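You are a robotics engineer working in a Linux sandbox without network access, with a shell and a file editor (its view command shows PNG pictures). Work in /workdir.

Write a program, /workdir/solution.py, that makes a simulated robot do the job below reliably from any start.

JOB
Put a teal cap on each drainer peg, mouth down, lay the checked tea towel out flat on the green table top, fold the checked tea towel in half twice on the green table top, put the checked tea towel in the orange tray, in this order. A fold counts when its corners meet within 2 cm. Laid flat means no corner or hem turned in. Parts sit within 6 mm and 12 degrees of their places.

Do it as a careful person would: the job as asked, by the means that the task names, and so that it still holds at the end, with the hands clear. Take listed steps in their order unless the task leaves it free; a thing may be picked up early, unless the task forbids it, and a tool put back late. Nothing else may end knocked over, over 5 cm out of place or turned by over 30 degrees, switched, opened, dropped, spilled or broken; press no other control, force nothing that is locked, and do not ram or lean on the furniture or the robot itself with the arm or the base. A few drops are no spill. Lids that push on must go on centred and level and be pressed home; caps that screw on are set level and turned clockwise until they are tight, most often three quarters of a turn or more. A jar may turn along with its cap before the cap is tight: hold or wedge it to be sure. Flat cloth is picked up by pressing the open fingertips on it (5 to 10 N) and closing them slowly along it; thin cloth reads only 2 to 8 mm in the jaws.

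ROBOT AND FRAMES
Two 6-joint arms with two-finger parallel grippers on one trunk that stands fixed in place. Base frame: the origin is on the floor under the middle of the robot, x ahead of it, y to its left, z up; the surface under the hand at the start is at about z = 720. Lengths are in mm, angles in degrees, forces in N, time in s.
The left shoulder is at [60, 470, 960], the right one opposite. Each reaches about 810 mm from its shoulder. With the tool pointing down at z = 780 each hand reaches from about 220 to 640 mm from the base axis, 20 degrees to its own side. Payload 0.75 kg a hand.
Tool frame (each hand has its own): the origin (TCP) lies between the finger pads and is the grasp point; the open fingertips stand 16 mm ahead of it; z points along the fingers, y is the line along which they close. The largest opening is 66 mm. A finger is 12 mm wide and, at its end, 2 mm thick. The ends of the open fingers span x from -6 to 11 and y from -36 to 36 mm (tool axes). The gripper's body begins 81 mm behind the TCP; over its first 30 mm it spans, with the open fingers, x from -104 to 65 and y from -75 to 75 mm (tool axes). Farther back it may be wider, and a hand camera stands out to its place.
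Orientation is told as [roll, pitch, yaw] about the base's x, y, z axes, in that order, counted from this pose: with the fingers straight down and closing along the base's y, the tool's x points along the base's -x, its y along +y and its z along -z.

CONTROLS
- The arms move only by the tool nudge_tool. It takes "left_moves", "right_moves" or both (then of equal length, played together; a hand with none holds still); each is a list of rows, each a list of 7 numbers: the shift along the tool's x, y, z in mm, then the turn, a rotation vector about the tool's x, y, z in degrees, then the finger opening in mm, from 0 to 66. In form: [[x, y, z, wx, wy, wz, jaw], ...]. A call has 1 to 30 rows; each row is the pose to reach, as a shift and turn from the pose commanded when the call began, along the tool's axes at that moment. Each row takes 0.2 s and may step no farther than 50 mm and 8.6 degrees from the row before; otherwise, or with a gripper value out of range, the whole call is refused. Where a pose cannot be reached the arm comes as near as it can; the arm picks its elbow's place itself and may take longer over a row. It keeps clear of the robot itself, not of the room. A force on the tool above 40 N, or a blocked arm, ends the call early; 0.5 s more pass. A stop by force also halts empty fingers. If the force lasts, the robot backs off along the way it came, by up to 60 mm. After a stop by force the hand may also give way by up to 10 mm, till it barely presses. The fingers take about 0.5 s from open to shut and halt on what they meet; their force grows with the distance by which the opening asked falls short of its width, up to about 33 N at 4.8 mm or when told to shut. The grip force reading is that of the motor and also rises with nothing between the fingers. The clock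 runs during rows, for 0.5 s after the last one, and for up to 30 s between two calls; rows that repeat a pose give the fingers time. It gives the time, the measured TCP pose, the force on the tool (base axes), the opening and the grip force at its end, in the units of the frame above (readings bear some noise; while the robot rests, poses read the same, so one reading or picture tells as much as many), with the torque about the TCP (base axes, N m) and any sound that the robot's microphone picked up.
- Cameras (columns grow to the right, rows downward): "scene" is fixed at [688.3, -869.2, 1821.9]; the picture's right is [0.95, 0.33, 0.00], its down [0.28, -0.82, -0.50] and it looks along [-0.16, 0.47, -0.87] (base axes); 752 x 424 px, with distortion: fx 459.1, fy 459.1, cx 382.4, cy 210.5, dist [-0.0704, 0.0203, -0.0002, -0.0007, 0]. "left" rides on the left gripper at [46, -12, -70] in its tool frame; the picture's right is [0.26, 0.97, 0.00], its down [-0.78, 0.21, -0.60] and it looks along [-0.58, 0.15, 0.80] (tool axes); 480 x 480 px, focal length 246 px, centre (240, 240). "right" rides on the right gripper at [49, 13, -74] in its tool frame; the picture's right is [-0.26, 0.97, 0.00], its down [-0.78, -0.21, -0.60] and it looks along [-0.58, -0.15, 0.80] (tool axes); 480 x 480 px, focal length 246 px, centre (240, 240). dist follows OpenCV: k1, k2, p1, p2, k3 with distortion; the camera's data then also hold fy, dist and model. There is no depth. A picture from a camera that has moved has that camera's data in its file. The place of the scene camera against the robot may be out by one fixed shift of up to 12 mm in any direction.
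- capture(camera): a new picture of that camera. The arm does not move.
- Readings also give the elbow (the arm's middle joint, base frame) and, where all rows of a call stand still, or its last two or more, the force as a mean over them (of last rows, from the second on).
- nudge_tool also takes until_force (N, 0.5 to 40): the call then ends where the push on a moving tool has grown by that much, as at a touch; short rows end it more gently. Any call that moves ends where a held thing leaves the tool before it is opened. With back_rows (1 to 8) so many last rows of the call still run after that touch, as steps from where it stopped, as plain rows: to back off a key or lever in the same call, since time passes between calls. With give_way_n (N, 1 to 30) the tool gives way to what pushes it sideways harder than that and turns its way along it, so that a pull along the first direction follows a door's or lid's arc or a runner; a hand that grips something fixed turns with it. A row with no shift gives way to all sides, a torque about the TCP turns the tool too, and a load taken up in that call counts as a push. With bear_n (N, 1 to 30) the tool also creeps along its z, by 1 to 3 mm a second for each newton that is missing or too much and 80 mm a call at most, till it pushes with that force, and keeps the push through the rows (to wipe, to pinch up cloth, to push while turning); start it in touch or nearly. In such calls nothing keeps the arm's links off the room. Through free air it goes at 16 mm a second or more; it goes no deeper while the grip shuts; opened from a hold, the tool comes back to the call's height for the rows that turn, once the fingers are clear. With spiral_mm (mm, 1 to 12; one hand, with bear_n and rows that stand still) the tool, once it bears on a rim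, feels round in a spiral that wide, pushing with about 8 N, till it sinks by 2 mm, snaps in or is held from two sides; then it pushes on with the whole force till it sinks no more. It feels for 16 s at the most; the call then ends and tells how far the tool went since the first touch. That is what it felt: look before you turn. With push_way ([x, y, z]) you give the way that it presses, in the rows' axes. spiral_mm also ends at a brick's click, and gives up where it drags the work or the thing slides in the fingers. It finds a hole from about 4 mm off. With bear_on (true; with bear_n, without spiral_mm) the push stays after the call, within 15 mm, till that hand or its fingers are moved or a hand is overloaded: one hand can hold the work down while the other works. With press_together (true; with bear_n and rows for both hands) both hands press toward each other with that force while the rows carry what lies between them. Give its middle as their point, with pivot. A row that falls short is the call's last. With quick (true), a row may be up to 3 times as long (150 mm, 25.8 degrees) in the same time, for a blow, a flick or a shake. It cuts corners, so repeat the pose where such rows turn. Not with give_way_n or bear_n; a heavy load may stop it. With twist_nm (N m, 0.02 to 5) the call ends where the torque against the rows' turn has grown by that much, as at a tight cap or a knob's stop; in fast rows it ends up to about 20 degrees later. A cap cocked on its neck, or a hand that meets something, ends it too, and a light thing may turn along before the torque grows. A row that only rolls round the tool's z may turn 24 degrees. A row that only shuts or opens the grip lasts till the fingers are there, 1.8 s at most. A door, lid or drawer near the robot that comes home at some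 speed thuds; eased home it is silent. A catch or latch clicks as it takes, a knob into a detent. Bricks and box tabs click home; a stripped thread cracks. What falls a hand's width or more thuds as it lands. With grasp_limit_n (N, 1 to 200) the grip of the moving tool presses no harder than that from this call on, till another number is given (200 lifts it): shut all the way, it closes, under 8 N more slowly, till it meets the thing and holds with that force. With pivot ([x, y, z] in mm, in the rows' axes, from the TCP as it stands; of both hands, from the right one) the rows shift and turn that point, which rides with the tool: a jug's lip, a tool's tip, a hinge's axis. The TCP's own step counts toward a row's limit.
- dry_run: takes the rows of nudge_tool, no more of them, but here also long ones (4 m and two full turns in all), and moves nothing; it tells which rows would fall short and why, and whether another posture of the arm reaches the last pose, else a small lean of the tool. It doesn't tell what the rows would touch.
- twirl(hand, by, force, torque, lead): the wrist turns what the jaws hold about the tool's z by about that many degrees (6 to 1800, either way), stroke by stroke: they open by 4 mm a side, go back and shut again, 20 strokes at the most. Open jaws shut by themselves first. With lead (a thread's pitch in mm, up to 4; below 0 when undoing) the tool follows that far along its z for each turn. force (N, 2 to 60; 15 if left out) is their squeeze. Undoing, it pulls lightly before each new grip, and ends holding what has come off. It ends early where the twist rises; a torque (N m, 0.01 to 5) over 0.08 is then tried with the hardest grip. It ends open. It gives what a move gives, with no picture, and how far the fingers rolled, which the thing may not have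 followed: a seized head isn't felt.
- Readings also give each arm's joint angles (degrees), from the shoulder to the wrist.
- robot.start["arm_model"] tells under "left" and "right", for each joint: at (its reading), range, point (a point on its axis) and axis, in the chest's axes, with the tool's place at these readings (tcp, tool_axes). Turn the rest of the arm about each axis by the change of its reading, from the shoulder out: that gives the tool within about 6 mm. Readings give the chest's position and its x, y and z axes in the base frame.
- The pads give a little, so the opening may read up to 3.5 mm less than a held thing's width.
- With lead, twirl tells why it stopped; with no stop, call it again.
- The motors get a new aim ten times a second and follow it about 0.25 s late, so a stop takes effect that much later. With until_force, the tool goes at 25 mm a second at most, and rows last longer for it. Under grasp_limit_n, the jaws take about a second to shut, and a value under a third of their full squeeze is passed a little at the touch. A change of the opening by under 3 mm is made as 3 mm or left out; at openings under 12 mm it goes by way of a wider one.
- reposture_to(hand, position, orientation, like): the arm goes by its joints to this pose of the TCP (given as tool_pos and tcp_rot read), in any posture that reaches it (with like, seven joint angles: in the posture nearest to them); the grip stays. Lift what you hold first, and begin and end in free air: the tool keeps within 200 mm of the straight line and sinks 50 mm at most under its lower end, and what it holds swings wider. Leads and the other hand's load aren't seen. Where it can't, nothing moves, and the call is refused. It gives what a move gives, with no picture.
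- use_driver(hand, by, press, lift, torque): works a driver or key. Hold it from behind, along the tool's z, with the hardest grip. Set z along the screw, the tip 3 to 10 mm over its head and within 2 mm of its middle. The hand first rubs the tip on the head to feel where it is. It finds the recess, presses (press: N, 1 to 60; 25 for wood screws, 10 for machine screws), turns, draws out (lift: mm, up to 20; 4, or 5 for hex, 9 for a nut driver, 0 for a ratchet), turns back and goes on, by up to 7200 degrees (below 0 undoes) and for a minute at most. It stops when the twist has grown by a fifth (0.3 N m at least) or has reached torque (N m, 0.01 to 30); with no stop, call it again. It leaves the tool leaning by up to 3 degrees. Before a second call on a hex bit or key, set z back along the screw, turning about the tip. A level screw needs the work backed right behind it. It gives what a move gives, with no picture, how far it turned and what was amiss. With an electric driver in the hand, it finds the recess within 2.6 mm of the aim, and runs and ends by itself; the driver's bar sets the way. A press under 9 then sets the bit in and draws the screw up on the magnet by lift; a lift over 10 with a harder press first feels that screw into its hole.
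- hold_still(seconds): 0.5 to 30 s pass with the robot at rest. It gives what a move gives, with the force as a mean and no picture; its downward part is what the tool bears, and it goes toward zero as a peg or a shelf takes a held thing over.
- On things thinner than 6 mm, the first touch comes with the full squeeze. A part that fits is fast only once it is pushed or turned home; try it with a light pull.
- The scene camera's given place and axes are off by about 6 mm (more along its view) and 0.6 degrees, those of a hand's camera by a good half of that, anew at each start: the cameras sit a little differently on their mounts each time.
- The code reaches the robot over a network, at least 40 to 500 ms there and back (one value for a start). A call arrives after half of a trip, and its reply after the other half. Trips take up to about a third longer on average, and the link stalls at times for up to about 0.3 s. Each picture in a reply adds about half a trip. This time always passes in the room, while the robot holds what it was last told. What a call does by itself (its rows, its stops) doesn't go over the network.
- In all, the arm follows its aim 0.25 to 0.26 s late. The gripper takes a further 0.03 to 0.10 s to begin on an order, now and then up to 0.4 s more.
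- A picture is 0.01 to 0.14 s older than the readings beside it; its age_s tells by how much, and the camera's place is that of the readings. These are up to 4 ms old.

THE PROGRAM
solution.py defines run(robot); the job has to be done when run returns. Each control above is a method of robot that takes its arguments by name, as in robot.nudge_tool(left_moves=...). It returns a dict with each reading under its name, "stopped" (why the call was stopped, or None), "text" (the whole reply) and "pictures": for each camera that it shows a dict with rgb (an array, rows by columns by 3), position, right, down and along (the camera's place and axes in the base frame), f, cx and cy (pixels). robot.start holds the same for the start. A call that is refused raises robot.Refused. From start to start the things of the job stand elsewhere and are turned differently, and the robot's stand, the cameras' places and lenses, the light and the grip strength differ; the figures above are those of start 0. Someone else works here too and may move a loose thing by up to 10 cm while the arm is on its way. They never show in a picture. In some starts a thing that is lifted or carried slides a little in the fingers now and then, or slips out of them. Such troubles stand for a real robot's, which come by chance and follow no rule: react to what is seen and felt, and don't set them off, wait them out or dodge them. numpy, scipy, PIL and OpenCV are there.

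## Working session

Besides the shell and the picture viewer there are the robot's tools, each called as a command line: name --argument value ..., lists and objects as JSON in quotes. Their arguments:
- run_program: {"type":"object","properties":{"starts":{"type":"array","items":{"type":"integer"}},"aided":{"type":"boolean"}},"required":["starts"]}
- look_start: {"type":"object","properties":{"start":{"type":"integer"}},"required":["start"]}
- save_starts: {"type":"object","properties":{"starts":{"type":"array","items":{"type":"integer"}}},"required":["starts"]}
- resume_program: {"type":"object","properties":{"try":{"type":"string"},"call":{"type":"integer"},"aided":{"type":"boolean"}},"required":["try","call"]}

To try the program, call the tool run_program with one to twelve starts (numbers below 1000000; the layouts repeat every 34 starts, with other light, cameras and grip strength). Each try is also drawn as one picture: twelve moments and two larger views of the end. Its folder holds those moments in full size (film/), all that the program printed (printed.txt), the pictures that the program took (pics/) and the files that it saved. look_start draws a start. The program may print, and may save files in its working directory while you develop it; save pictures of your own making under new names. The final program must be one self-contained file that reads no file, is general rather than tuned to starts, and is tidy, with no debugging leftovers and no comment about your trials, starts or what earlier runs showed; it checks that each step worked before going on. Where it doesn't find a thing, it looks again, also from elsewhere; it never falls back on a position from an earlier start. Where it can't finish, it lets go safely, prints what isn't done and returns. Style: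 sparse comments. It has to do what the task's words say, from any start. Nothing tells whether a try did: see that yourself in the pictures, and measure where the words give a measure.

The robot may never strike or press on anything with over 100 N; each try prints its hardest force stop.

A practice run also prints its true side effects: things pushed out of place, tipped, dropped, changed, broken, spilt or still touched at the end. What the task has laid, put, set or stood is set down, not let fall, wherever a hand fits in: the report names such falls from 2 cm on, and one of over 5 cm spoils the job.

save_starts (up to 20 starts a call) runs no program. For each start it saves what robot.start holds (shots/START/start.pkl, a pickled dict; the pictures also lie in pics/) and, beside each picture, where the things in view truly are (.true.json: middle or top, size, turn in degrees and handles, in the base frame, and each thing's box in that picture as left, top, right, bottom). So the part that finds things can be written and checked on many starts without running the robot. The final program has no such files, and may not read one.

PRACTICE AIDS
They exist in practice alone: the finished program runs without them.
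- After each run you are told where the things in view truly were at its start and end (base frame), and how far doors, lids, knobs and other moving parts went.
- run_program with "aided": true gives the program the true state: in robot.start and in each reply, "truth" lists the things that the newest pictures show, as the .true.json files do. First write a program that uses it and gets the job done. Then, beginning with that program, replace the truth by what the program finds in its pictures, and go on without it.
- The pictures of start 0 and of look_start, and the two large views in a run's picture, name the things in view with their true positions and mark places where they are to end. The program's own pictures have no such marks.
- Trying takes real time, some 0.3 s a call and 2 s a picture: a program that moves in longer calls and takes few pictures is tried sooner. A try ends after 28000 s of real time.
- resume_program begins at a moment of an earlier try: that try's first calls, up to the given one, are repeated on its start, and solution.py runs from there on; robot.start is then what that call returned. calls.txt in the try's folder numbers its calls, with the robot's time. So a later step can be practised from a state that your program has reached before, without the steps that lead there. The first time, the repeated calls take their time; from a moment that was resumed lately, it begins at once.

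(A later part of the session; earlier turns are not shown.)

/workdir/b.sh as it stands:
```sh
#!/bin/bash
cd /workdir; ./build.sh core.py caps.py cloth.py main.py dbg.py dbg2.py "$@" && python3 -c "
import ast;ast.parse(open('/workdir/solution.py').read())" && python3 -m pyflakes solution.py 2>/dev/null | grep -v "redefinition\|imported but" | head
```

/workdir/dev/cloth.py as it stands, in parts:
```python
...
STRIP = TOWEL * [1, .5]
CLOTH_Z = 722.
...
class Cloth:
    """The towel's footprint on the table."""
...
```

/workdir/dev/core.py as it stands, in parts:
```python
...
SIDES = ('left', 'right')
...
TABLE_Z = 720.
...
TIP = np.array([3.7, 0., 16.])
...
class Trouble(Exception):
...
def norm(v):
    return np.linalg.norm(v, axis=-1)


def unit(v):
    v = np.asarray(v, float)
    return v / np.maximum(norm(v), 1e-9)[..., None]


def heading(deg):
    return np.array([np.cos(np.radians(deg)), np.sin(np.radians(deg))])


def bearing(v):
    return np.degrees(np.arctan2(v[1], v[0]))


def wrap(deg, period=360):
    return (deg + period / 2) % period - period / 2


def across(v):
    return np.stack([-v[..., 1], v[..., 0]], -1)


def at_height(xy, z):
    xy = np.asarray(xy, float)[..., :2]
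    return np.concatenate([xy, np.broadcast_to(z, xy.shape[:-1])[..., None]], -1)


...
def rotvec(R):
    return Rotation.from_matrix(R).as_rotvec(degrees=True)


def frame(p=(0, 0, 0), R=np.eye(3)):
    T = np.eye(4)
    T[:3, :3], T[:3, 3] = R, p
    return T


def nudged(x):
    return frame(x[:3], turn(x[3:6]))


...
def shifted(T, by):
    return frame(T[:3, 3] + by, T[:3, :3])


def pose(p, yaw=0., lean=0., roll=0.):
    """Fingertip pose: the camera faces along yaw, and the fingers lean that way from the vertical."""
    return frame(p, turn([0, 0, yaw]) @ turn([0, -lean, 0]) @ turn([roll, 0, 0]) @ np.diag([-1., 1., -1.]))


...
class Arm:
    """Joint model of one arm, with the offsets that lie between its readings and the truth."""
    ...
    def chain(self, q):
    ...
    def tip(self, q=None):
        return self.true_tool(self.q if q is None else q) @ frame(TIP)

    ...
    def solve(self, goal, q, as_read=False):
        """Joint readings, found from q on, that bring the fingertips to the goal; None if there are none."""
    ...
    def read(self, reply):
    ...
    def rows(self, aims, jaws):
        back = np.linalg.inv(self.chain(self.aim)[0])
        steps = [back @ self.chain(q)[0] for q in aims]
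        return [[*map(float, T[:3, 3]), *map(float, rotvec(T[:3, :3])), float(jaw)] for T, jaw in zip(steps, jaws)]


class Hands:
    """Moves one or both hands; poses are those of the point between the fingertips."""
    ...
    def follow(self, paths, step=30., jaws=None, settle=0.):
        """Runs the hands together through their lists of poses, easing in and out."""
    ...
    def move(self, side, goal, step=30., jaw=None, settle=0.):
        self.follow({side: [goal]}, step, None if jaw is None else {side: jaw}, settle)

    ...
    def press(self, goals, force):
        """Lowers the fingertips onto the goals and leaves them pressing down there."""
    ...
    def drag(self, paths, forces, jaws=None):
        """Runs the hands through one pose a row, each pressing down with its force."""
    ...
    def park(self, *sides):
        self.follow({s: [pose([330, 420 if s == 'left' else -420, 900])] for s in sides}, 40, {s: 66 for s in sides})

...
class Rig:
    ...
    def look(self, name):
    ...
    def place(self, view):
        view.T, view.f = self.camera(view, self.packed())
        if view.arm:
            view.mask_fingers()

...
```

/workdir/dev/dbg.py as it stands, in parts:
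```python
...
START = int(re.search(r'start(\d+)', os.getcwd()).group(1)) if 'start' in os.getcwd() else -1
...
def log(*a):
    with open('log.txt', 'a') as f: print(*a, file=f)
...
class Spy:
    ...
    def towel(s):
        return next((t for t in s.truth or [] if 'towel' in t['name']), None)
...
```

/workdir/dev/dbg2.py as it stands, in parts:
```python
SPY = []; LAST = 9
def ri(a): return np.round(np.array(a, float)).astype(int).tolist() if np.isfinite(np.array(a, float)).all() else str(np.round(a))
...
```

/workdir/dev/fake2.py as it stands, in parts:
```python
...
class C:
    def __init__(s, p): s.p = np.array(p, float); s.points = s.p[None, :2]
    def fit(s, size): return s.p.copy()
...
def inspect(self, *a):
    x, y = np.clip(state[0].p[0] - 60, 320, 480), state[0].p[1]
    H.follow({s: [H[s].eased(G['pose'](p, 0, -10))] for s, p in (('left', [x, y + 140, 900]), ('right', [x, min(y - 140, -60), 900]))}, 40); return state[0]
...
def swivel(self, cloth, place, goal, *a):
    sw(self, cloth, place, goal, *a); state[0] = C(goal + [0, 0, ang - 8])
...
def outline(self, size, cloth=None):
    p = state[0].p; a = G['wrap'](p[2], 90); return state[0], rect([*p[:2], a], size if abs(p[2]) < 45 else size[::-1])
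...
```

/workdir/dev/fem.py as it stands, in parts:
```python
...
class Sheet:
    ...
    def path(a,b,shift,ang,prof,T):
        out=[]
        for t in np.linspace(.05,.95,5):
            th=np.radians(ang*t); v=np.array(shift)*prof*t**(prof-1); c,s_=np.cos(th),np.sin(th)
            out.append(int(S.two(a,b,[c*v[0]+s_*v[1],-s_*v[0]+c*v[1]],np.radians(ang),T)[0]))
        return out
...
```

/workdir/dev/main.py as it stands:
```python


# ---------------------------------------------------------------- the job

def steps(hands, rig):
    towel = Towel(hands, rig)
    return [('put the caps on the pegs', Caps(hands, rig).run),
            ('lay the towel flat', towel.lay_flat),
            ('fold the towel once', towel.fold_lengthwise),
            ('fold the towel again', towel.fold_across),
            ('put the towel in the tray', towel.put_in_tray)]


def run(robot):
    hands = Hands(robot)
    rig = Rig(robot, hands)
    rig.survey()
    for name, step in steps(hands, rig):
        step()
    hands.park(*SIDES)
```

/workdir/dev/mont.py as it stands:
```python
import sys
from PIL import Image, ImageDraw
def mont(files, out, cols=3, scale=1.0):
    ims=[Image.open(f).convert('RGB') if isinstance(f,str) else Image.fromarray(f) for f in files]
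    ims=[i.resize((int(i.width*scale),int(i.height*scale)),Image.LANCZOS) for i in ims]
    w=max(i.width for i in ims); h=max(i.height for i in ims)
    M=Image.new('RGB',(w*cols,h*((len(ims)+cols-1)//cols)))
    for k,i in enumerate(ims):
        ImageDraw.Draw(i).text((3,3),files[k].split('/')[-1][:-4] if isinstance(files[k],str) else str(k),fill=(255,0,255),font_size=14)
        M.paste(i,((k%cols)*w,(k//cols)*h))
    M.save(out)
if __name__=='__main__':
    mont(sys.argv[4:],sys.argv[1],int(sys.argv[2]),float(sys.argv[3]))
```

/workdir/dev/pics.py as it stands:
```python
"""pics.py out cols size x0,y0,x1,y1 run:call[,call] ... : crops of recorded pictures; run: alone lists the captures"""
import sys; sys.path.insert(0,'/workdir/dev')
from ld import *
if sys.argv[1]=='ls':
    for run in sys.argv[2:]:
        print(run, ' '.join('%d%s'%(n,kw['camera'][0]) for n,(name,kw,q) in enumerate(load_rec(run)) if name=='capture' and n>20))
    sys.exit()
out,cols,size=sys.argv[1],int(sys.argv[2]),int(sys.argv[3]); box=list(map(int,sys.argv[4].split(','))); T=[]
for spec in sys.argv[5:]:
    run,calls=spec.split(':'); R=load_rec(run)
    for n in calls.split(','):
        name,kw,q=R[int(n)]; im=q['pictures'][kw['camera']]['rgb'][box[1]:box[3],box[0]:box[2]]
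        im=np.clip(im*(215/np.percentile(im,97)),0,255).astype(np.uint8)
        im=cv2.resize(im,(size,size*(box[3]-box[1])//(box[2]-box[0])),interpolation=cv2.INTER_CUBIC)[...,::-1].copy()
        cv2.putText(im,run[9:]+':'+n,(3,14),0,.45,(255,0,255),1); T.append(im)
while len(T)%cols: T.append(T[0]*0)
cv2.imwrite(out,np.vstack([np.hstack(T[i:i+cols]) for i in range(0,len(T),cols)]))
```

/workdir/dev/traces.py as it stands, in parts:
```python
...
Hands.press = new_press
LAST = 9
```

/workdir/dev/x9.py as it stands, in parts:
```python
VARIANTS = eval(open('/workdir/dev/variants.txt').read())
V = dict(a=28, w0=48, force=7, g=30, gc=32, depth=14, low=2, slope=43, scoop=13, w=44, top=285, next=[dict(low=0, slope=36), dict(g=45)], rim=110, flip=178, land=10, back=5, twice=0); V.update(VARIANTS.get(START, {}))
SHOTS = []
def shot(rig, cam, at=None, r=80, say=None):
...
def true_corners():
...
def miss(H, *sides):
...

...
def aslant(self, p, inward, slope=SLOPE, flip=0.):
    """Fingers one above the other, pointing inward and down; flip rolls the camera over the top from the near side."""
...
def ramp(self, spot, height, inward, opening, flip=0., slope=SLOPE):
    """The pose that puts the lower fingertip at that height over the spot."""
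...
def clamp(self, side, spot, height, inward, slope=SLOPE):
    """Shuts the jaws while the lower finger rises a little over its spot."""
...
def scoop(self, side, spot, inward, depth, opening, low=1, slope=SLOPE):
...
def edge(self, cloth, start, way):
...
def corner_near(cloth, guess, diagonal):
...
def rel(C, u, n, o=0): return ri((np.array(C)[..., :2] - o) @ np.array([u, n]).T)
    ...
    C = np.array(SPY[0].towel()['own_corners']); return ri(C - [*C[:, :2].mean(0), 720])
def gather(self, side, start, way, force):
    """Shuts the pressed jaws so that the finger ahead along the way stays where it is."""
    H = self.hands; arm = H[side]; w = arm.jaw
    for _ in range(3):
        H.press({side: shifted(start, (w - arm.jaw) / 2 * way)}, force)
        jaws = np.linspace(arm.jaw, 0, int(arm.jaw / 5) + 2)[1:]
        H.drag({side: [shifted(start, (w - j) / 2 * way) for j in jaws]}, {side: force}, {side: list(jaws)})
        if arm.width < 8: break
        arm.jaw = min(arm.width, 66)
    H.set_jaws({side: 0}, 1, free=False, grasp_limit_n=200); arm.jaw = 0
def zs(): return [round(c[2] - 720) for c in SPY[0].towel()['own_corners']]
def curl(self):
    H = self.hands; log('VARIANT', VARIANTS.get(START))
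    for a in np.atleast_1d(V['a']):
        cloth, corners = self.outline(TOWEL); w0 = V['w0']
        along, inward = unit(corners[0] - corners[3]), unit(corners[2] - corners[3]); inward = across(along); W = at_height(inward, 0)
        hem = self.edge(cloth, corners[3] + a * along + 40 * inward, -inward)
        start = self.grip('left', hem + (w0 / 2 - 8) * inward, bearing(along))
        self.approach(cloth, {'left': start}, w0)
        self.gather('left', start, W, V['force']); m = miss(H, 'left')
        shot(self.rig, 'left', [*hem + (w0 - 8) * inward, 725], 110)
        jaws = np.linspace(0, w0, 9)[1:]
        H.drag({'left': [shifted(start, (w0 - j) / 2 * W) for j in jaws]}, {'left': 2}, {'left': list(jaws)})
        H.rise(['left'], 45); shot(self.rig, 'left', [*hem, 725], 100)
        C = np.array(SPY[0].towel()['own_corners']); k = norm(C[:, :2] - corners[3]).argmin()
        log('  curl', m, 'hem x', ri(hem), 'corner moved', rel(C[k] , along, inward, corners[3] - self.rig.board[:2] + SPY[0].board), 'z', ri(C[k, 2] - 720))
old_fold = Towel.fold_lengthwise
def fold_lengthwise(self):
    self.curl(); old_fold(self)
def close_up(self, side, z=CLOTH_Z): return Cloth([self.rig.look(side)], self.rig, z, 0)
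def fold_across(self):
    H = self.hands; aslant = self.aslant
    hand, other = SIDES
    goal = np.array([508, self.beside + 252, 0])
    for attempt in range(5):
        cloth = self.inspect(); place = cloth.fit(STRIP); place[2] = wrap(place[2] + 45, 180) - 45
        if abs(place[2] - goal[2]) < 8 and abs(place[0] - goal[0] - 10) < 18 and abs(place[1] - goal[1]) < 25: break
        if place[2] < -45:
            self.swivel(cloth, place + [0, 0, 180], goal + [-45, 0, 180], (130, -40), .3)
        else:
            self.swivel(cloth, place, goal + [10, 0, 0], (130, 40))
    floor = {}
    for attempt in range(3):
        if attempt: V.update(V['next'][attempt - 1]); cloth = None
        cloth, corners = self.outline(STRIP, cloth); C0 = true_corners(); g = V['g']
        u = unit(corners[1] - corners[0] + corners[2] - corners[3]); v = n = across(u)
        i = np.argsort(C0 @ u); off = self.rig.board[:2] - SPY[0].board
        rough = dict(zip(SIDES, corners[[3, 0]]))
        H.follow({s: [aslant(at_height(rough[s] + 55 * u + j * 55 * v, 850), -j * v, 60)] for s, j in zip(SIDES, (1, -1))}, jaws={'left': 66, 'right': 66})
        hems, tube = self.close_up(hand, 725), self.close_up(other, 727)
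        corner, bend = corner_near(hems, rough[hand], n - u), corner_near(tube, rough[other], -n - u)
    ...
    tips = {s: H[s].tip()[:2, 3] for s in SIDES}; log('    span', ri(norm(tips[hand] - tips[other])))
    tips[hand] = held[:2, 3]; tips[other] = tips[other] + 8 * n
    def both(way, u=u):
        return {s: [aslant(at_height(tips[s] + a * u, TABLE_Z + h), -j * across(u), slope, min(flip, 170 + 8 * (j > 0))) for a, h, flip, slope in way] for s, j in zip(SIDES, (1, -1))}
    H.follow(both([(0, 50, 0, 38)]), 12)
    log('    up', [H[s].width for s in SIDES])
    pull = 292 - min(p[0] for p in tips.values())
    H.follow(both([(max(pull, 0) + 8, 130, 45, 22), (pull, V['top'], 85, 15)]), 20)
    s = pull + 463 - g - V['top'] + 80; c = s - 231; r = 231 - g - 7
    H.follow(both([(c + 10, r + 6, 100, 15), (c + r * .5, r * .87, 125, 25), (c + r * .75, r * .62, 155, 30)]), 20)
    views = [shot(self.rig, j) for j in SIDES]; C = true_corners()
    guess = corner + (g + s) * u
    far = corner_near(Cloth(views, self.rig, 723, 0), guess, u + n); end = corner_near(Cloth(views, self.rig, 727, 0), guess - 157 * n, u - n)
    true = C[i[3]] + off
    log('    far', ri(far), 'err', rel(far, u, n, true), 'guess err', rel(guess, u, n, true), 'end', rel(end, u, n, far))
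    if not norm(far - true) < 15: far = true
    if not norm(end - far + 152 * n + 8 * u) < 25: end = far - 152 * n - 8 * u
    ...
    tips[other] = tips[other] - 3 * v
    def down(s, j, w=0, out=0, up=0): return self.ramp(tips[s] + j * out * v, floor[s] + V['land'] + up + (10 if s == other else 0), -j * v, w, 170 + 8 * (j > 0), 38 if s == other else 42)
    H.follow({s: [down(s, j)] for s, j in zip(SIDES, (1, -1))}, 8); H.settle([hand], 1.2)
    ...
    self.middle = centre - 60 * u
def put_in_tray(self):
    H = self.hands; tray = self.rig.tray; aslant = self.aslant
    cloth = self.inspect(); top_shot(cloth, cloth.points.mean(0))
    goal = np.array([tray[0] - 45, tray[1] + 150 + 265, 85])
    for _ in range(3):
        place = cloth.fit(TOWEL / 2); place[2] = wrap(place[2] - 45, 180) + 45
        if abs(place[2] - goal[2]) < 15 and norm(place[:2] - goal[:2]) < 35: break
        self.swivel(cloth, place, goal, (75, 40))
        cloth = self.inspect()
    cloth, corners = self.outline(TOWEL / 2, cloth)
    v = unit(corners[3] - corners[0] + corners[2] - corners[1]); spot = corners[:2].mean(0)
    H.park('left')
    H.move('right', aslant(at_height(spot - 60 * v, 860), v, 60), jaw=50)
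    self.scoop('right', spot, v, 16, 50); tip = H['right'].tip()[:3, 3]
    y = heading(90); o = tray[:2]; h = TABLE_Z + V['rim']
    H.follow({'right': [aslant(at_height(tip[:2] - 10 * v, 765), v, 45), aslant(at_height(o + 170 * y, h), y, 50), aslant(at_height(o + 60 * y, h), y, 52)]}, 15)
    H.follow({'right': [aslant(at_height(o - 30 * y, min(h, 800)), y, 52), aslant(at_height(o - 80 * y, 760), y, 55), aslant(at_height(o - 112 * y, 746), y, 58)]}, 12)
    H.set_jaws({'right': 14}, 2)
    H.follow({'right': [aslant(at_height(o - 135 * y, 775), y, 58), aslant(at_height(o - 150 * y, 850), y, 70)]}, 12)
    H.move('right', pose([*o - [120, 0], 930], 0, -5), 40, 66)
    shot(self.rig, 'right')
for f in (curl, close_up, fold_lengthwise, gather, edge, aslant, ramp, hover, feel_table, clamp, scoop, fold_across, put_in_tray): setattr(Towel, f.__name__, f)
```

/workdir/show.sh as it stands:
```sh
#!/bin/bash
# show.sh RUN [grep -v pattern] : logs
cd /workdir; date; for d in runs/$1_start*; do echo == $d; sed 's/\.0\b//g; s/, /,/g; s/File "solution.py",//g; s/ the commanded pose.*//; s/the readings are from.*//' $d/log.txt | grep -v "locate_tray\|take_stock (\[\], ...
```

```bash
cd /workdir && cat dev/ld.py && cat > dev/br.py <<'E'
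import sys; sys.path.insert(0,'/workdir/dev')
import numpy as np, pickle
G={}; exec(open('/workdir/dev/core.py').read(), G); globals().update(G)
np.set_printoptions(precision=0, suppress=True, linewidth=200)
st=pickle.load(open('/workdir/shots/1/start.pkl','rb')); a=Arm('left',st); print(a.limits.tolist())
def P(p,az,slope,flip): return pose(p,az+90,0,-(90-slope))@nudged([0,0,0,0,0,-flip])
def both(T):
    for q0 in ([-55,10,60,-120,50,0],[-55,10,60,120,50,0],[-55,10,60,0,60,0]):
        q=a.solve(T@np.linalg.inv(frame(TIP)),np.array(q0,float),True)
        if q is not None: break
    if q[4]<0: q=q+[0,0,0,180,0,180]; q[4]*=-1
    q[[3,5]]=wrap(q[[3,5]]); r=q.copy(); r[[3,5]]=wrap(q[[3,5]]+180); r[4]*=-1
    return q,r
for name,p,az,sl,f in (('enter',[290,0,740],-35,38,0),('enter',[290,0,740],-50,38,0),('trace',[320,80,740],-35,38,0),('trace',[320,80,740],-60,38,0),('clamp',[320,80,730],-90,43,0),('up',[300,80,850],-90,22,45),('top',[292,80,1005],-90,15,85),('c',[300,80,920],-90,15,100),('c',[400,80,890],-90,25,125),('c',[450,80,840],-90,30,155),('land',[520,80,735],-90,42,178)):
    print(name,p,az,sl,f,*both(P(p,az,sl,f)))
E
python3 dev/br.py
```

```text
"""offline: rebuild the rig from a try's record"""
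import sys, os, pickle, importlib.util, numpy as np, cv2
sys.path.insert(0, '/workdir/dev')
from mont import mont
def module(*parts):
    src = ''.join(open('/workdir/dev/' + p).read() for p in parts)
    m = type(sys)('m'); exec(compile(src, 'parts', 'exec'), m.__dict__); return m
def load_rec(p):
    f = open('/workdir/runs/%s/rec.pkl' % p, 'rb'); R = []
    while True:
        try: R.append(pickle.load(f))
        except EOFError: return R
class Replay:
    def __init__(s, R): s.R = R; s.n = 0; s.start = R[0][2]
    def __getattr__(s, name):
        def call(**kw):
            s.n += 1; assert s.R[s.n][0] == name, (s.n, name, s.R[s.n][0]); return s.R[s.n][2]
        return call
def rig_of(m, run):
    r = Replay(load_rec(run)); H = m.Hands(r); rig = m.Rig(r, H); rig.survey(); return r, H, rig
def views_of(m, r, H, rig):
    """all later pictures: (call, view, truth)"""
    out = []
    while r.n + 1 < len(r.R):
        name, kw, q = r.R[r.n + 1]
        if name == 'capture': v = rig.look(kw['camera']); out.append((r.n, v, q.get('truth')))
        else:
            r.n += 1
            if 'left_width' in q:
                for a in H.arms.values(): a.read(q)
    return out
[[-175.0, 175.0], [-104.0, 70.0], [2.0, 178.0], [-175.0, 175.0], [-105.0, 126.0], [-175.0, 175.0]]
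enter [290, 0, 740] -35 38 0 [  76.   42.  111. -117.   35. -121.] [ 76.  42. 111.  63. -35.  59.]
enter [290, 0, 740] -50 38 0 [  70.   41.  116. -149.   31. -105.] [ 70.  41. 116.  31. -31.  75.]
trace [320, 80, 740] -35 38 0 [  67.   38.  126. -138.   39. -104.] [ 67.  38. 126.  42. -39.  76.]
trace [320, 80, 740] -60 38 0 [ 53.  37. 129. 172.  38. -87.] [ 53.  37. 129.  -8. -38.  93.]
clamp [320, 80, 730] -90 43 0 [ 41.  39. 118. 109.  35. -60.] [ 41.  39. 118. -71. -35. 120.]
up [300, 80, 850] -90 22 45 [ 38.  26. 130. 117.  55. -22.] [ 38.  26. 130. -63. -55. 158.]
top [292, 80, 1005] -90 15 85 [ 38.   2. 130. 105.  52.  43.] [  38.    2.  130.  -75.  -52. -137.]
c [300, 80, 920] -90 15 100 [ 37.  17. 132. 115.  59.  39.] [  37.   17.  132.  -65.  -59. -141.]
c [400, 80, 890] -90 25 125 [ 30.  27. 111.  94.  52.  82.] [ 30.  27. 111. -86. -52. -98.]
c [450, 80, 840] -90 30 155 [ 28.  37.  99.  86.  50. 118.] [ 28.  37.  99. -94. -50. -62.]
land [520, 80, 735] -90 42 178 [ 27.  57.  74.  67.  46. 157.] [  27.   57.   74. -113.  -46.  -23.]
```

```bash
cd /workdir && cat > dev/e15.py <<'E'
def repost(H, side, T, wrist):
    arm = H[side]; q = arm.solve(T, np.r_[arm.q[:3], wrist])
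    R = arm.chain(q)[0]
    reply = H.robot.reposture_to(hand=side, position=R[:3, 3].tolist(), orientation=Rotation.from_matrix(R[:3, :3] @ np.diag([-1., 1., -1.])).as_euler('xyz', degrees=True).tolist(), like=np.insert(q, 2, 0).tolist())
    arm.read(reply); arm.aim = q; arm.goal = T; log('repost', q, arm.q, reply['time_s'], reply['text'][:300])
@guarded
def run(robot):
    r = Spy(robot); SPY.append(r); H = Hands(r)
    H.park(*SIDES)
    repost(H, 'left', pose([380, 160, 880], -50 + 90, 0, -55) @ nudged([0, 0, 0, 0, 0, 180]), [0, -30, -90])
    for slope in (35, 45):
        for az in (-90, -60, -45, -30, -15, 0):
            out = []
            for y in (-40, 20, 100):
                a = H['left']; back = np.linalg.inv(a.chain(a.aim)[0]); rows = []
                xs = np.arange(400, 219, -10)
                for x in xs:
                    inward = heading(az)
                    T = pose(at_height([x, y], 722) + 30 * at_height(inward * np.sin(np.radians(slope)), np.cos(np.radians(slope))), az + 90, 0, -(90 - slope)) @ nudged([0, 0, 0, 0, 0, 180])
                    S = back @ T @ np.linalg.inv(frame(TIP))
                    rows.append([*map(float, S[:3, 3]), *map(float, rotvec(S[:3, :3])), 55.])
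                q = robot.dry_run(left_moves=rows)
                m = re.findall(r'row (\d+): ([^;)]*)', q['text'])
                out.append('%d: %s' % (y, '%d %s' % (xs[int(m[0][0]) - 1], m[0][1][-30:]) if m else '-'))
            log(slope, az, out)
E
./b.sh e15.py
```

```text
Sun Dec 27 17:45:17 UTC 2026
```

run_program --starts '[1]' --aided true

```text
start 1: the program ran to its end; ended at 18 s after 38 calls; force stops 0; side effects: none; picture: runs/037_start1/film.png
truly, at the start (base frame, mm): teal bottle cap middle [285.0, -468.0, 734.0], turned -90.0 degrees; teal bottle cap middle [275.0, -409.0, 734.0], turned -40.0 degrees; teal bottle cap middle [285.0, -350.0, 734.0], turned 10.0 degrees; teal bottle cap middle [275.0, -291.0, 734.0], turned 60.0 degrees; teal bottle cap middle [285.0, -232.0, 734.0], turned 110.0 degrees; checked tea towel middle [418.0, 239.0, 720.0], its own corners [[165.0, 168.0, 673.0], [573.0, 13.0, 722.0], [690.0, 307.0, 721.0], [254.0, 462.0, 721.0]], 100% lying open; orange tray top [563.0, -350.0, 724.0], turned 0.0 degrees; cap drainer middle [370.0, -350.0, 746.0], turned 0.0 degrees; draining board middle [328.0, -350.0, 724.0], turned 0.0 degrees; orange tray middle [563.0, -350.0, 735.0], turned 0.0 degrees; folded yellow t-shirt middle [421.0, -638.0, 751.0], turned -89.0 degrees; folded yellow t-shirt middle [419.0, -635.0, 730.0], turned -91.0 degrees
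truly, at the end (base frame, mm): teal bottle cap middle [285.0, -468.0, 734.0], turned -90.0 degrees; teal bottle cap middle [275.0, -409.0, 734.0], turned -40.0 degrees; teal bottle cap middle [285.0, -350.0, 734.0], turned 10.0 degrees; teal bottle cap middle [275.0, -291.0, 734.0], turned 60.0 degrees; teal bottle cap middle [285.0, -232.0, 734.0], turned 110.0 degrees; checked tea towel middle [418.0, 239.0, 720.0], its own corners [[165.0, 168.0, 673.0], [573.0, 13.0, 722.0], [690.0, 307.0, 721.0], [254.0, 462.0, 721.0]], 100% lying open; green table top top [498.0, -150.0, 720.0], turned -90.0 degrees; orange tray top [563.0, -350.0, 724.0], turned 0.0 degrees; cap drainer middle [370.0, -350.0, 746.0], turned 0.0 degrees; draining board middle [328.0, -350.0, 724.0], turned 0.0 degrees; folded yellow t-shirt middle [421.0, -638.0, 751.0], turned -89.0 degrees; folded yellow t-shirt middle [419.0, -635.0, 730.0], turned -91.0 degrees; orange tray middle [563.0, -350.0, 735.0], turned 0.0 degrees
```

```bash
cd /workdir && cat runs/037_start1/log.txt
```

```text
repost [ 41.    7.5 137.6 -20.7 -21.  -75.8] [ 40.6   7.6 137.5 -21.4 -20.1 -74.8] 5.8 time_s: 5.8
left_tool_pos: [370.3, 170.9, 886.7]
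left_tcp_rot: [54.2, -0.3, -139.4]
left_ft_force: [0.4, -0.5, 4.2]
left_moment: [0.09, 0.18, 0.11]
left_width: 66.0
left_gripper_force: 0.0
left_joint angles: [40.6, 7.6, 0.0, 137.5, -21.4, -20.2, -74.8]
left_elbow: [135.0, 405.9, 1250.1]
right_tool_p
35 -90 ["-40: 290 rm would meet the robot's body", "20: 290 rm would meet the robot's body", "100: 290 rm would meet the robot's body"]
35 -60 ["-40: 320 rm would meet the robot's body", "20: 320 rm would meet the robot's body", "100: 320 rm would meet the robot's body"]
35 -45 ["-40: 330 rm would meet the robot's body", "20: 330 rm would meet the robot's body", "100: 330 rm would meet the robot's body"]
35 -30 ["-40: 320 rm would meet the robot's body", "20: 320 rm would meet the robot's body", "100: 320 rm would meet the robot's body"]
35 -15 ["-40: 320 rm would meet the robot's body", "20: 320 rm would meet the robot's body", "100: 310 rm would meet the robot's body"]
35 0 ["-40: 330 rm would meet the robot's body", "20: 330 rm would meet the robot's body", "100: 320 rm would meet the robot's body"]
45 -90 ["-40: 290 rm would meet the robot's body", "20: 290 rm would meet the robot's body", "100: 290 rm would meet the robot's body"]
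45 -60 ["-40: 310 rm would meet the robot's body", "20: 310 rm would meet the robot's body", "100: 310 rm would meet the robot's body"]
45 -45 ["-40: 310 rm would meet the robot's body", "20: 310 rm would meet the robot's body", "100: 310 rm would meet the robot's body"]
45 -30 ["-40: 310 rm would meet the robot's body", "20: 310 rm would meet the robot's body", "100: 300 rm would meet the robot's body"]
45 -15 ["-40: 290 rm would meet the robot's body", "20: 290 rm would meet the robot's body", "100: 290 rm would meet the robot's body"]
45 0 ["-40: 280 rm would meet the robot's body", "20: 280 rm would meet the robot's body", "100: 280 rm would meet the robot's body"]
```

```bash
cd /workdir
python3 - <<'E'
s=open('/workdir/dev/x9.py').read()
head=s[:s.index('def gather(')]
head=head.replace(head[head.index('V = dict('):head.index('SHOTS = []')], "V = dict(theta=-18, g=30, gc=30, depth=17, slope=37, scoop=13, w=58, top=285, h=42, roll=15, c=72, d=20, low=3, rim=110, flip=178, land=10, back=0); V.update(VARIANTS.get(START, {}))\n")
tray=s[s.index('def put_in_tray'):s.index('for f in (curl')]
new='''
def zs(): return [round(c[2] - 720) for c in SPY[0].towel()['own_corners']]
def close_up(self, side, z=CLOTH_Z): return Cloth([self.rig.look(side)], self.rig, z, 0)
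def pointing(self, side, spot, wish, margin=10):
    """The direction nearest to the wish in which the wrist lets a sloping hand point."""
    k = 1 if side == 'right' else -1
    return heading(k * max(k * bearing(wish), k * bearing(spot - self.hands[side].shoulder[:2]) + margin))
def lead(self, legs):
    """Runs the hands through legs of poses, taking out what they sag after each."""
    H = self.hands; off = {s: np.zeros(3) for s in legs}; L = []
    for k in range(len(legs['left'])):
        H.drag({s: [shifted(T, -off[s]) for T in legs[s][k]] for s in legs}, dict.fromkeys(legs, 0))
        for s in legs: H[s].goal = legs[s][k][-1]
        off['left'] += .6 * (H['left'].tip()[:3, 3] - H['left'].goal[:3, 3]); L += miss(H, 'left')
        if V.get('film', 1): shot(self.rig, 'left', H['left'].tip()[:3, 3], 170)
    log('    lead', [l[:4] for l in L])
def fold_across(self):
    H = self.hands; aslant = self.aslant; log('VARIANT', VARIANTS.get(START))
    hand, other = SIDES
    goal = np.array([522, 22, V['theta']])
    for attempt in range(5):
        cloth = self.inspect(); place = cloth.fit(STRIP); place[2] = wrap(place[2] + 60, 180) - 60
        if abs(place[2] - goal[2]) < 7 and abs(place[0] - goal[0] - 5) < 20 and abs(place[1] - goal[1]) < 25: break
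        if place[2] < -45 or place[2] > 45:
            self.swivel(cloth, np.r_[place[:2], place[2] % 180], goal + [0, 0, 180], (130, -40), .3)
        else:
            self.swivel(cloth, place, goal + [5, 0, 0], (130, 40))
    floor = {}
    cloth, corners = self.outline(STRIP, cloth); C0 = true_corners(); g = V['g']
    u = unit(corners[1] - corners[0] + corners[2] - corners[3]); v = n = across(u)
    i = np.argsort(C0 @ u); off = self.rig.board[:2] - SPY[0].board
    rough = dict(zip(SIDES, corners[[3, 0]])); y = heading(90)
    H.follow({s: [aslant(at_height(rough[s] + 55 * u + j * 55 * v, 850), -j * y, 65)] for s, j in zip(SIDES, (1, -1))}, jaws={'left': 66, 'right': 66})
    hems, tube = self.close_up(hand, 724), self.close_up(other, 727)
    corner, bend = corner_near(hems, rough[hand], n - u), corner_near(tube, rough[other], -n - u)
    log('  TRY', ri(corner), 'near', rel(corner, u, n, C0[i[0]] + off), 'bend', rel(bend, u, n, corner), rel(C0[i[1]] - C0[i[0]], u, n), 'z', np.array(zs())[i[:2]])
    if not np.isfinite(corner).all(): corner = C0[i[0]] + off
    if not np.isfinite(bend).all(): bend = corner + 6 * u - 152 * n
    hem = self.edge(hems, corner + g * u - 40 * n, n)
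    def where(tag):
        log('    ' + tag, rel(true_corners()[i[:2]], u, n, corner - off), 'z', np.array(zs())[i[:2]], 'tip', rel(H[hand].tip()[:2, 3], u, n, corner), H[hand].width)
    for deeper in (0, 5, 8):
        crease = self.edge(self.close_up(other, 727), bend + V['gc'] * u + 40 * n, -n); inward = self.pointing(other, crease, n, 12)
        floor[other] = self.scoop(other, crease, inward, V['scoop'] + deeper, 44)
        log('    crease', rel(crease, u, n, bend), H[other].width)
        if H[other].width > 1: break
        H.move(other, aslant(at_height(bend + 45 * u - 45 * n, 850), y, 65), 20, 44)
    rest = H[other].tip()[:2, 3]
    def raised(t): return aslant(at_height(rest + 8 * t * n, TABLE_Z + 20 + t * (V['h'] - 20)), self.pointing(other, crease, n, 12 + 6 * t), 40 - 20 * t, V['roll'] * t)
    H.follow({other: [raised(0), raised(1)]}, 10)
    w, slope, d = V['w'], V['slope'], V['d']
    def on_end(c, a): return bend + (corner - bend) * c / norm(corner - bend) + a * u
    def tracer(spot, h, share=1): 
        way = self.pointing(hand, spot, u)
        return self.ramp(spot, floor[hand] + h, heading(bearing(-n) + share * wrap(bearing(way) - bearing(-n))), w, 0, slope)
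    outside = on_end(V['c'] + 15, -22); way = self.pointing(hand, outside, u); log('    alpha', ri(wrap(bearing(way) - bearing(-n))), 'from', ri(outside))
    H.follow({hand: [self.ramp(outside + 30 * n, 90, self.pointing(hand, outside, u, 25), w, 0, 50)]}, jaws={hand: w})
    H.follow({hand: [self.ramp(outside, 30, way, w, 0, slope), self.ramp(outside, 9, way, w, 0, slope)]}, 15, settle=2)
    H.press({hand: self.ramp(outside, 0, way, w, 0, slope)}, 2)
    floor[hand] = H[hand].tip()[2, 3] - H[hand].goal[2, 3]; log('    floor', miss(H, hand))
    H.move(hand, tracer(outside, 8), 4)
    shot(self.rig, hand, H[hand].tip()[:3, 3], 170); shot(self.rig, other); where('raised')
    spot = hem - V['depth'] * n; span = norm(corner - bend)
    stops = [(outside, 8, 1, 1), (on_end(V['c'] + 4, -8), V['low'], 1, 1), (on_end(V['c'], 10), V['low'], 1, 1), (on_end(V['c'] + 14, d), 4, 1, 1), (on_end(span - 45, d + 3), 4, 1, .6), (spot - 6 * n - 3 * u, 4, .7, .1), (spot, 3, 0, 0)]
    legs = {s: [] for s in SIDES}
    for A, B in zip(stops, stops[1:]):
        mid = [[a + t * (b - a) for a, b in zip(A, B)] for t in np.linspace(0, 1, 6 + 3 * (B[2] == 0))[1:]]
        legs[hand].append([tracer(*m[:3]) for m in mid]); legs[other].append([raised(m[3]) for m in mid])
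    self.lead(legs); where('traced')
    self.clamp(hand, spot, floor[hand] + 3, -n, slope)
    held = H[hand].tip(); shot(self.rig, hand, held[:3, 3], 120); where('one')
    tips = {s: H[s].tip()[:2, 3] for s in SIDES}; log('    span', ri(norm(tips[hand] - tips[other])))
    tips[other] = tips[other] + 6 * n
    def both(way, u=u):
        return {s: [aslant(at_height(tips[s] + a * u, TABLE_Z + h), self.pointing(s, tips[s] + a * u, -j * across(u), 18), slope, min(flip, 170 + 8 * (j > 0))) for a, h, flip, slope in way] for s, j in zip(SIDES, (1, -1))}
    H.follow(both([(0, 50, 0, 38)]), 12); shot(self.rig, hand); where('lifted')
    if V.get('stop') or min(np.array(zs())[i[:2]]) < 20: raise Trouble('stop')
    middle = (tips['left'] + tips['right']) / 2; local = {s: np.array([(p - middle) @ u, (p - middle) @ n]) for s, p in tips.items()}
    theta = bearing(u); turned = V.get('turned', 0); top = np.array([296, middle[1] + 231 * (u[1] - heading(theta * .4)[1])]) if turned else None
    pull = (288 - min(p[0] for p in tips.values())) / u[0]
    H.follow(both([(max(pull, 0) + 8, 130, 45, 22), (pull, V['top'], 85, 15)]), 20)
'''
rest=s[s.index("    s = pull + 463 - g"):s.index('def put_in_tray')]
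rest=rest.replace("return self.ramp(tips[s] + j * out * v, floor[s] + V['land'] + up + (10 if s == other else 0), -j * v,", "return self.ramp(tips[s] + j * out * v, floor[s] + V['land'] + up + (10 if s == other else 0) + w / 3, -j * v,")
open('/workdir/dev/x10.py','w').write(head+new+rest+tray+"for f in (pointing, lead, close_up, edge, aslant, ramp, hover, feel_table, clamp, scoop, fold_across, put_in_tray): setattr(Towel, f.__name__, f)\n")
E
echo "{11:dict(stop=1)}" > dev/variants.txt
sed -i 's/^LAST = 9/LAST = 4/' dev/traces.py
sed -i 's/state\[0\] = C(\[450, tw.beside + 325, 90\]); G\[.Cloth.\].points = 0; tw.curl(); //' dev/fake2.py
./b.sh x10.py; python3 dev/fake2.py "032_start9" 8;  python3 dev/fake2.py "032_start1" 12; cat /tmp/fake_start9/log.txt | cut -c1-150; sed -n 50,60p runs/033_start11/calls.txt | cut -c1-120
```

```text
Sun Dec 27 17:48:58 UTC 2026
near 209 beside -197
fast joint left [57. 49. 81. 84. 12. -6.] [ 58.  51.  82. 114.  11. -34.]
idths, free=False)['stopped']:
       ~~~~~~~~~^^^^^^^^^^^^^^^^^^^^^^^^^^^^^^^^^^^^^^^^^^^^^^^^^^^^^^^^^^^^^^^
  File "solution.py", line 266, in send
    reply = self.robot.nudge_tool(**{s + '_moves': self[s].rows(aims[s], jaws[s]) for s in aims}, **options)
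  File "solution.py", line 1235, in call
    q = getattr(s.r, name)(**kw)
  File "/workdir/dev/fake2.py", line 21, in nudge_tool
    assert np.linalg.norm(np.array(r[:3]) - prev[:3]) <= 50 and 0 <= r[6] <= 66, r
           ^^^^^^^^^^^^^^^^^^^^^^^^^^^^^^^^^^^^^^^^^^^^^^^^^^^^^^^^^^^^^^^^^^^^
AssertionError: [-43.84711584469056, 33.414215050065195, -37.991176805601896, -0.45871599691743853, -3.5094189670273934, -2.8163502782194336, 58.0]

left [  9.  10.  56.  -1.   9. -44.] [ 58.  61. 115. 124.  90.  82.]
right [  20.   18.   45.  -11.   27. -107.] [ 59.  67. 129. 117.  92.  97.]
near 212 beside -202
fast joint left [56. 50. 79. 79. 14. -1.] [ 57.  52.  80. 107.  11. -27.]
, widths, free=False)['stopped']:
       ~~~~~~~~~^^^^^^^^^^^^^^^^^^^^^^^^^^^^^^^^^^^^^^^^^^^^^^^^^^^^^^^^^^^^^^^
  File "solution.py", line 266, in send
    reply = self.robot.nudge_tool(**{s + '_moves': self[s].rows(aims[s], jaws[s]) for s in aims}, **options)
  File "solution.py", line 1235, in call
    q = getattr(s.r, name)(**kw)
  File "/workdir/dev/fake2.py", line 21, in nudge_tool
    assert np.linalg.norm(np.array(r[:3]) - prev[:3]) <= 50 and 0 <= r[6] <= 66, r
           ^^^^^^^^^^^^^^^^^^^^^^^^^^^^^^^^^^^^^^^^^^^^^^^^^^^^^^^^^^^^^^^^^^^^
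AssertionError: [-39.97384198290666, 33.82488215950366, -40.747401503800035, -0.11858772897182411, -3.482008000490365, -2.591713640669142, 58.0]

left [  8.  10.  57.   1.  11. -37.] [ 57.  62. 116. 118.  91.  80.]
right [  14.   19.   47.  -10.   28. -108.] [ 57.  66. 124. 113.  92.  90.]
VARIANT None
  TRY [518, 267] near [-1, -3] bend [0, -463] [11, 4] z [25 25]
    floor right [[2, 0, -5, -2, 44.0]]
    hover right [[3, 2, -2, -2], [1, 2, -1, -2], [1, 2, 0, -2], [0, 2, 0, -2]]
    clamp right [[0, -4, -5, -2, 2.3]]
    crease [30, 0] 2.3
    alpha 38 from [381, -84]
    floor [[-6, 0, -6, -2, 58.0]]
    raised [[1, 3], [13, 7]] z [25 25] tip [-9, -393] 58.0
50 109.2 s nudge_tool
51 115.1 s nudge_tool
52 117.9 s nudge_tool
53 120.0 s nudge_tool
54 124.5 s nudge_tool
55 124.9 s capture
56 125.6 s capture
57 126.3 s capture
58 132.0 s nudge_tool
59 132.4 s capture
60 133.1 s capture
```

```bash
cd /workdir && sed -i 's/def __init__(s, p): s.p = np.array(p, float); s.points/def __init__(s, p): s.p = np.array(p, float); s.p[2] = (s.p[2] + 60) % 180 - 60; s.points/' dev/fake2.py
python3 dev/fake2.py "032_start9" 8;  python3 dev/fake2.py "032_start1" 12; cat /tmp/fake_start9/log.txt | cut -c1-150
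```

```text
near 209 beside -197
fast joint right [ 54.  25. 112.  53.  21.  13.] [ 55.  26. 115.  81.  17. -12.]
fast joint right [ 55.  26. 115.  81.  17. -12.] [ 56.  28. 118. 115.  18. -43.]
fast joint left [ 47.  16. 131.  94.  22. -34.] [ 48.  19. 133. 116.  23. -53.]
t 99.29999999999998
t 158.49999999999997
left [ 11.  -8.  48.  -1.  22. -87.] [ 54.  65. 136. 162.  90. 167.]
right [ -13.   13.   45.  -11.   17. -107.] [ 59.  67. 120. 144.  92. 135.]
near 212 beside -202
fast joint right [ 50.  23. 115.  64.  22.   0.] [ 50.  24. 118.  91.  19. -23.]
fast joint right [ 50.  24. 118.  91.  19. -23.] [ 51.  26. 121. 121.  21. -50.]
fast joint left [ 49.  16. 130.  93.  23. -34.] [ 50.  19. 132. 115.  23. -53.]
t 98.69999999999999
t 155.5
left [ 10.  -9.  50.   1.  23. -88.] [ 55.  64. 135. 162.  91. 163.]
right [ -17.   11.   47.  -10.   19. -108.] [ 57.  66. 121. 151.  92. 128.]
VARIANT None
  TRY [326, 169] near [-1, -3] bend [0, -158] [11, 4] z [25 25]
    floor right [[1, 0, -6, -2, 44.0]]
    hover right [[1, 3, -2, -2], [1, 3, -1, -2], [1, 3, 0, -2], [1, 3, 0, -2]]
    clamp right [[3, -4, -6, -2, 2.3]]
    crease [30, 0] 2.3
    alpha 40 from [283, 108]
    floor [[-5, 0, -3, -2, 58.0]]
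    raised [[1, 3], [13, 7]] z [25 25] tip [-14, -84] 58.0
    lead [[-5, -2, 0, -2], [2, 1, 0, -2], [-1, 3, 2, -2], [0, 1, 2, -2], [2, -2, -2, -2], [1, 0, -1, -2]]
    traced [[-213, -66], [-201, -63]] z [25 25] tip [31, -36] 58.0
    clamp left [[-3, 2, 2, -2, 2.3]]
    one [[-213, -66], [-201, -63]] z [25 25] tip [27, -17] 2.3
    span 124
    lifted [[-213, -66], [-201, -63]] z [25 25] tip [24, -17] 2.3
    far [542, 99] err [-24, 66] guess err [-24, 66] end [0, -157]
    pre [[-462, -24], [-451, -20], [-11, -4], [0, 0]] [25 25 25 25] turn -3 fine [0, 0] was [0, 0]
    down [[-462, -24], [-451, -20], [-11, -4], [0, 0]] [25 25 25 25] [[0, 0, -2, -2, 2.3], [-2, -1, -6, -2, 2.3]]
    LAID [[-462, -24], [-451, -20], [-11, -4], [0, 0]] [25 25 25 25] [[-5, -4, 0, -2, 15.0], [4, -4, 0, -2, 15.0]]
    floor right [[0, -1, -7, -2, 50.0]]
    hover right [[2, 1, -3, -2], [1, 1, -1, -2], [0, 1, 0, -2], [0, 1, 0, -2]]
    clamp right [[4, -4, 0, -2, 2.3]]
```

```bash
cd /workdir && echo "033_start11 3" >> dev/resume.txt
```

```text
(no output)
```

resume_program --try "033_start11" --call 54 --aided true

```text
start 11: the program ran to its end; ended at 231 s after 60 calls; force stops 0; side effects: tea towel is still touched; picture: runs/038_start11/film.png
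truly, at the start (base frame, mm): teal bottle cap middle [335.0, -518.0, 734.0], turned -90.0 degrees; teal bottle cap middle [325.0, -459.0, 734.0], turned -40.0 degrees; teal bottle cap middle [335.0, -400.0, 734.0], turned 10.0 degrees; teal bottle cap middle [325.0, -341.0, 734.0], turned 60.0 degrees; teal bottle cap middle [335.0, -282.0, 734.0], turned 110.0 degrees; checked tea towel middle [497.0, 168.0, 721.0], its own corners [[245.0, 26.0, 721.0], [706.0, -8.0, 722.0], [741.0, 306.0, 721.0], [280.0, 340.0, 721.0]], 100% lying open; green table top top [548.0, -200.0, 720.0], turned -90.0 degrees; orange tray top [613.0, -400.0, 724.0], turned 0.0 degrees; draining board middle [378.0, -400.0, 724.0], turned 0.0 degrees; cap drainer middle [420.0, -400.0, 746.0], turned 0.0 degrees; folded yellow t-shirt middle [471.0, -688.0, 751.0], turned -89.0 degrees
truly, at the end (base frame, mm): teal bottle cap middle [335.0, -518.0, 734.0], turned -90.0 degrees; teal bottle cap middle [325.0, -459.0, 734.0], turned -40.0 degrees; teal bottle cap middle [335.0, -400.0, 734.0], turned 10.0 degrees; teal bottle cap middle [325.0, -341.0, 734.0], turned 60.0 degrees; teal bottle cap middle [335.0, -282.0, 734.0], turned 110.0 degrees; checked tea towel middle [517.0, 28.0, 730.0], its own corners [[766.0, 15.0, 722.0], [343.0, 160.0, 782.0], [363.0, 145.0, 771.0], [755.0, 19.0, 721.0]], 50% lying open; green table top top [548.0, -200.0, 720.0], turned -90.0 degrees; orange tray top [613.0, -400.0, 724.0], turned 0.0 degrees; draining board middle [378.0, -400.0, 724.0], turned 0.0 degrees; cap drainer middle [420.0, -400.0, 746.0], turned 0.0 degrees
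```

```bash
cd /workdir && ./show.sh 038; ls runs/038*
```

```text
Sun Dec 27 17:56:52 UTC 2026
== runs/038_start11
---- live from call 20
VARIANT {'stop': 1}
24 inspect strip [474,74,2] 90 top 16 gaps [-11,1] [-13,-2] len 461
37 inspect strip [553,92,2] 160 top 16 gaps [-12,1] [-14,-2] len 458
  TRY [330,172] near [2,4] bend [5,-152] [14,2] z [1 3]
    floor right [[0,1,0,8,43.6]]
    hover right [[-1,2,5,4],[0,2,1,4],[0,1,0,4],[0,2,0,4]]
    clamp right [[-2,2,0,0,2.2]]
    crease [30,-5] 2.2
    alpha 44 from [289,119]
    floor [[0,-1,1,9,56.5]]
    raised [[-8,-4],[4,-4]] z [1 3] tip [-8,-79] 58
    lead [[0,-1,3,5],[-1,-1,0,5],[0,-1,-1,-3],[0,1,-2,-7],[0,-1,2,5],[-1,0,2,4]]
    traced [[39,-11],[11,-8]] z [12 28] tip [29,-31] 58
    clamp left [[0,-5,3,4,3.6]]
    one [[39,-14],[15,-8]] z [19 30] tip [32,-17] 3.6
    span 121
    lifted [[38,-16],[14,-9]] z [51 62] tip [30,-20] 3.6
TROUBLE stop
c024.jpg
c037.jpg
calls.txt
film
film.png
log.txt
pics
printed.txt
rec.pkl
solution.py
strip.jpg
```

```bash
cd /workdir && python3 dev/pics.py ls 038_start11; cat > dev/strip.py <<'E'
import sys, cv2, numpy as np
out, cols = sys.argv[1], int(sys.argv[2]); T = []
for spec in sys.argv[3:]:
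    run, _, sel = spec.partition(':'); im = cv2.imread('/workdir/runs/%s/strip.jpg' % run); t = np.hsplit(im, im.shape[1] // 240)
    idx = eval('np.r_[%s]' % sel) if sel else range(len(t))
    for k in idx:
        a = t[k].copy() if k < len(t) else t[0] * 0; cv2.putText(a, '%s:%d' % (run[9:], k), (3, 14), 0, .45, (255, 0, 255), 1); T.append(a)
while len(T) % cols: T.append(T[0] * 0)
cv2.imwrite(out, np.vstack([np.hstack(T[i:i + cols]) for i in range(0, len(T), cols)]))
E
python3 dev/strip.py v/m.png 6 038_start11
```

```text
038_start11 22s 23l 24r 26s 27l 28r 35s 36l 37r 39l 40r 41r 51r 61l 62r 64l 66l 68l 70l 72l 74l 77l 79l
```

View /workdir/v/m.png

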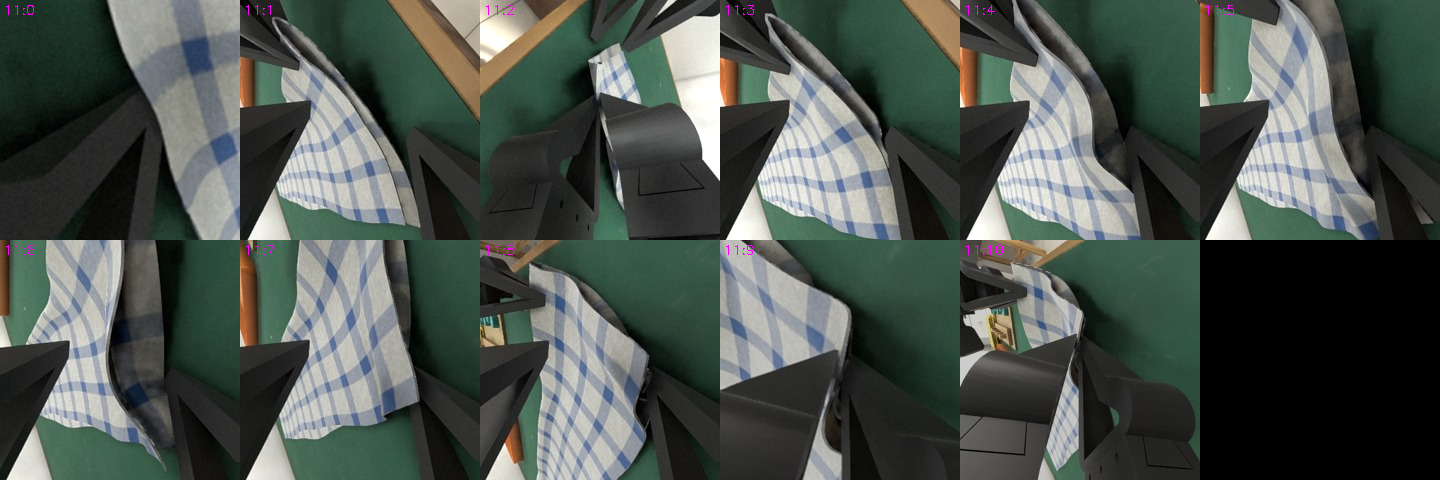

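```bash
cd /workdir && python3 dev/pics.py v/m.png 3 480 0,0,480,480 038_start11:61,64,66,68,70,72 && python3 -c "
import cv2,numpy as np
im=cv2.imread('v/m.png'); T=[cv2.rotate(t,cv2.ROTATE_90_CLOCKWISE) for r in np.vsplit(im,2) for t in np.hsplit(r,3)]
cv2.imwrite('v/m.png',np.vstack([np.hstack(T[:3]),np.hstack(T[3:])]))"
```

```text
(no output)
```

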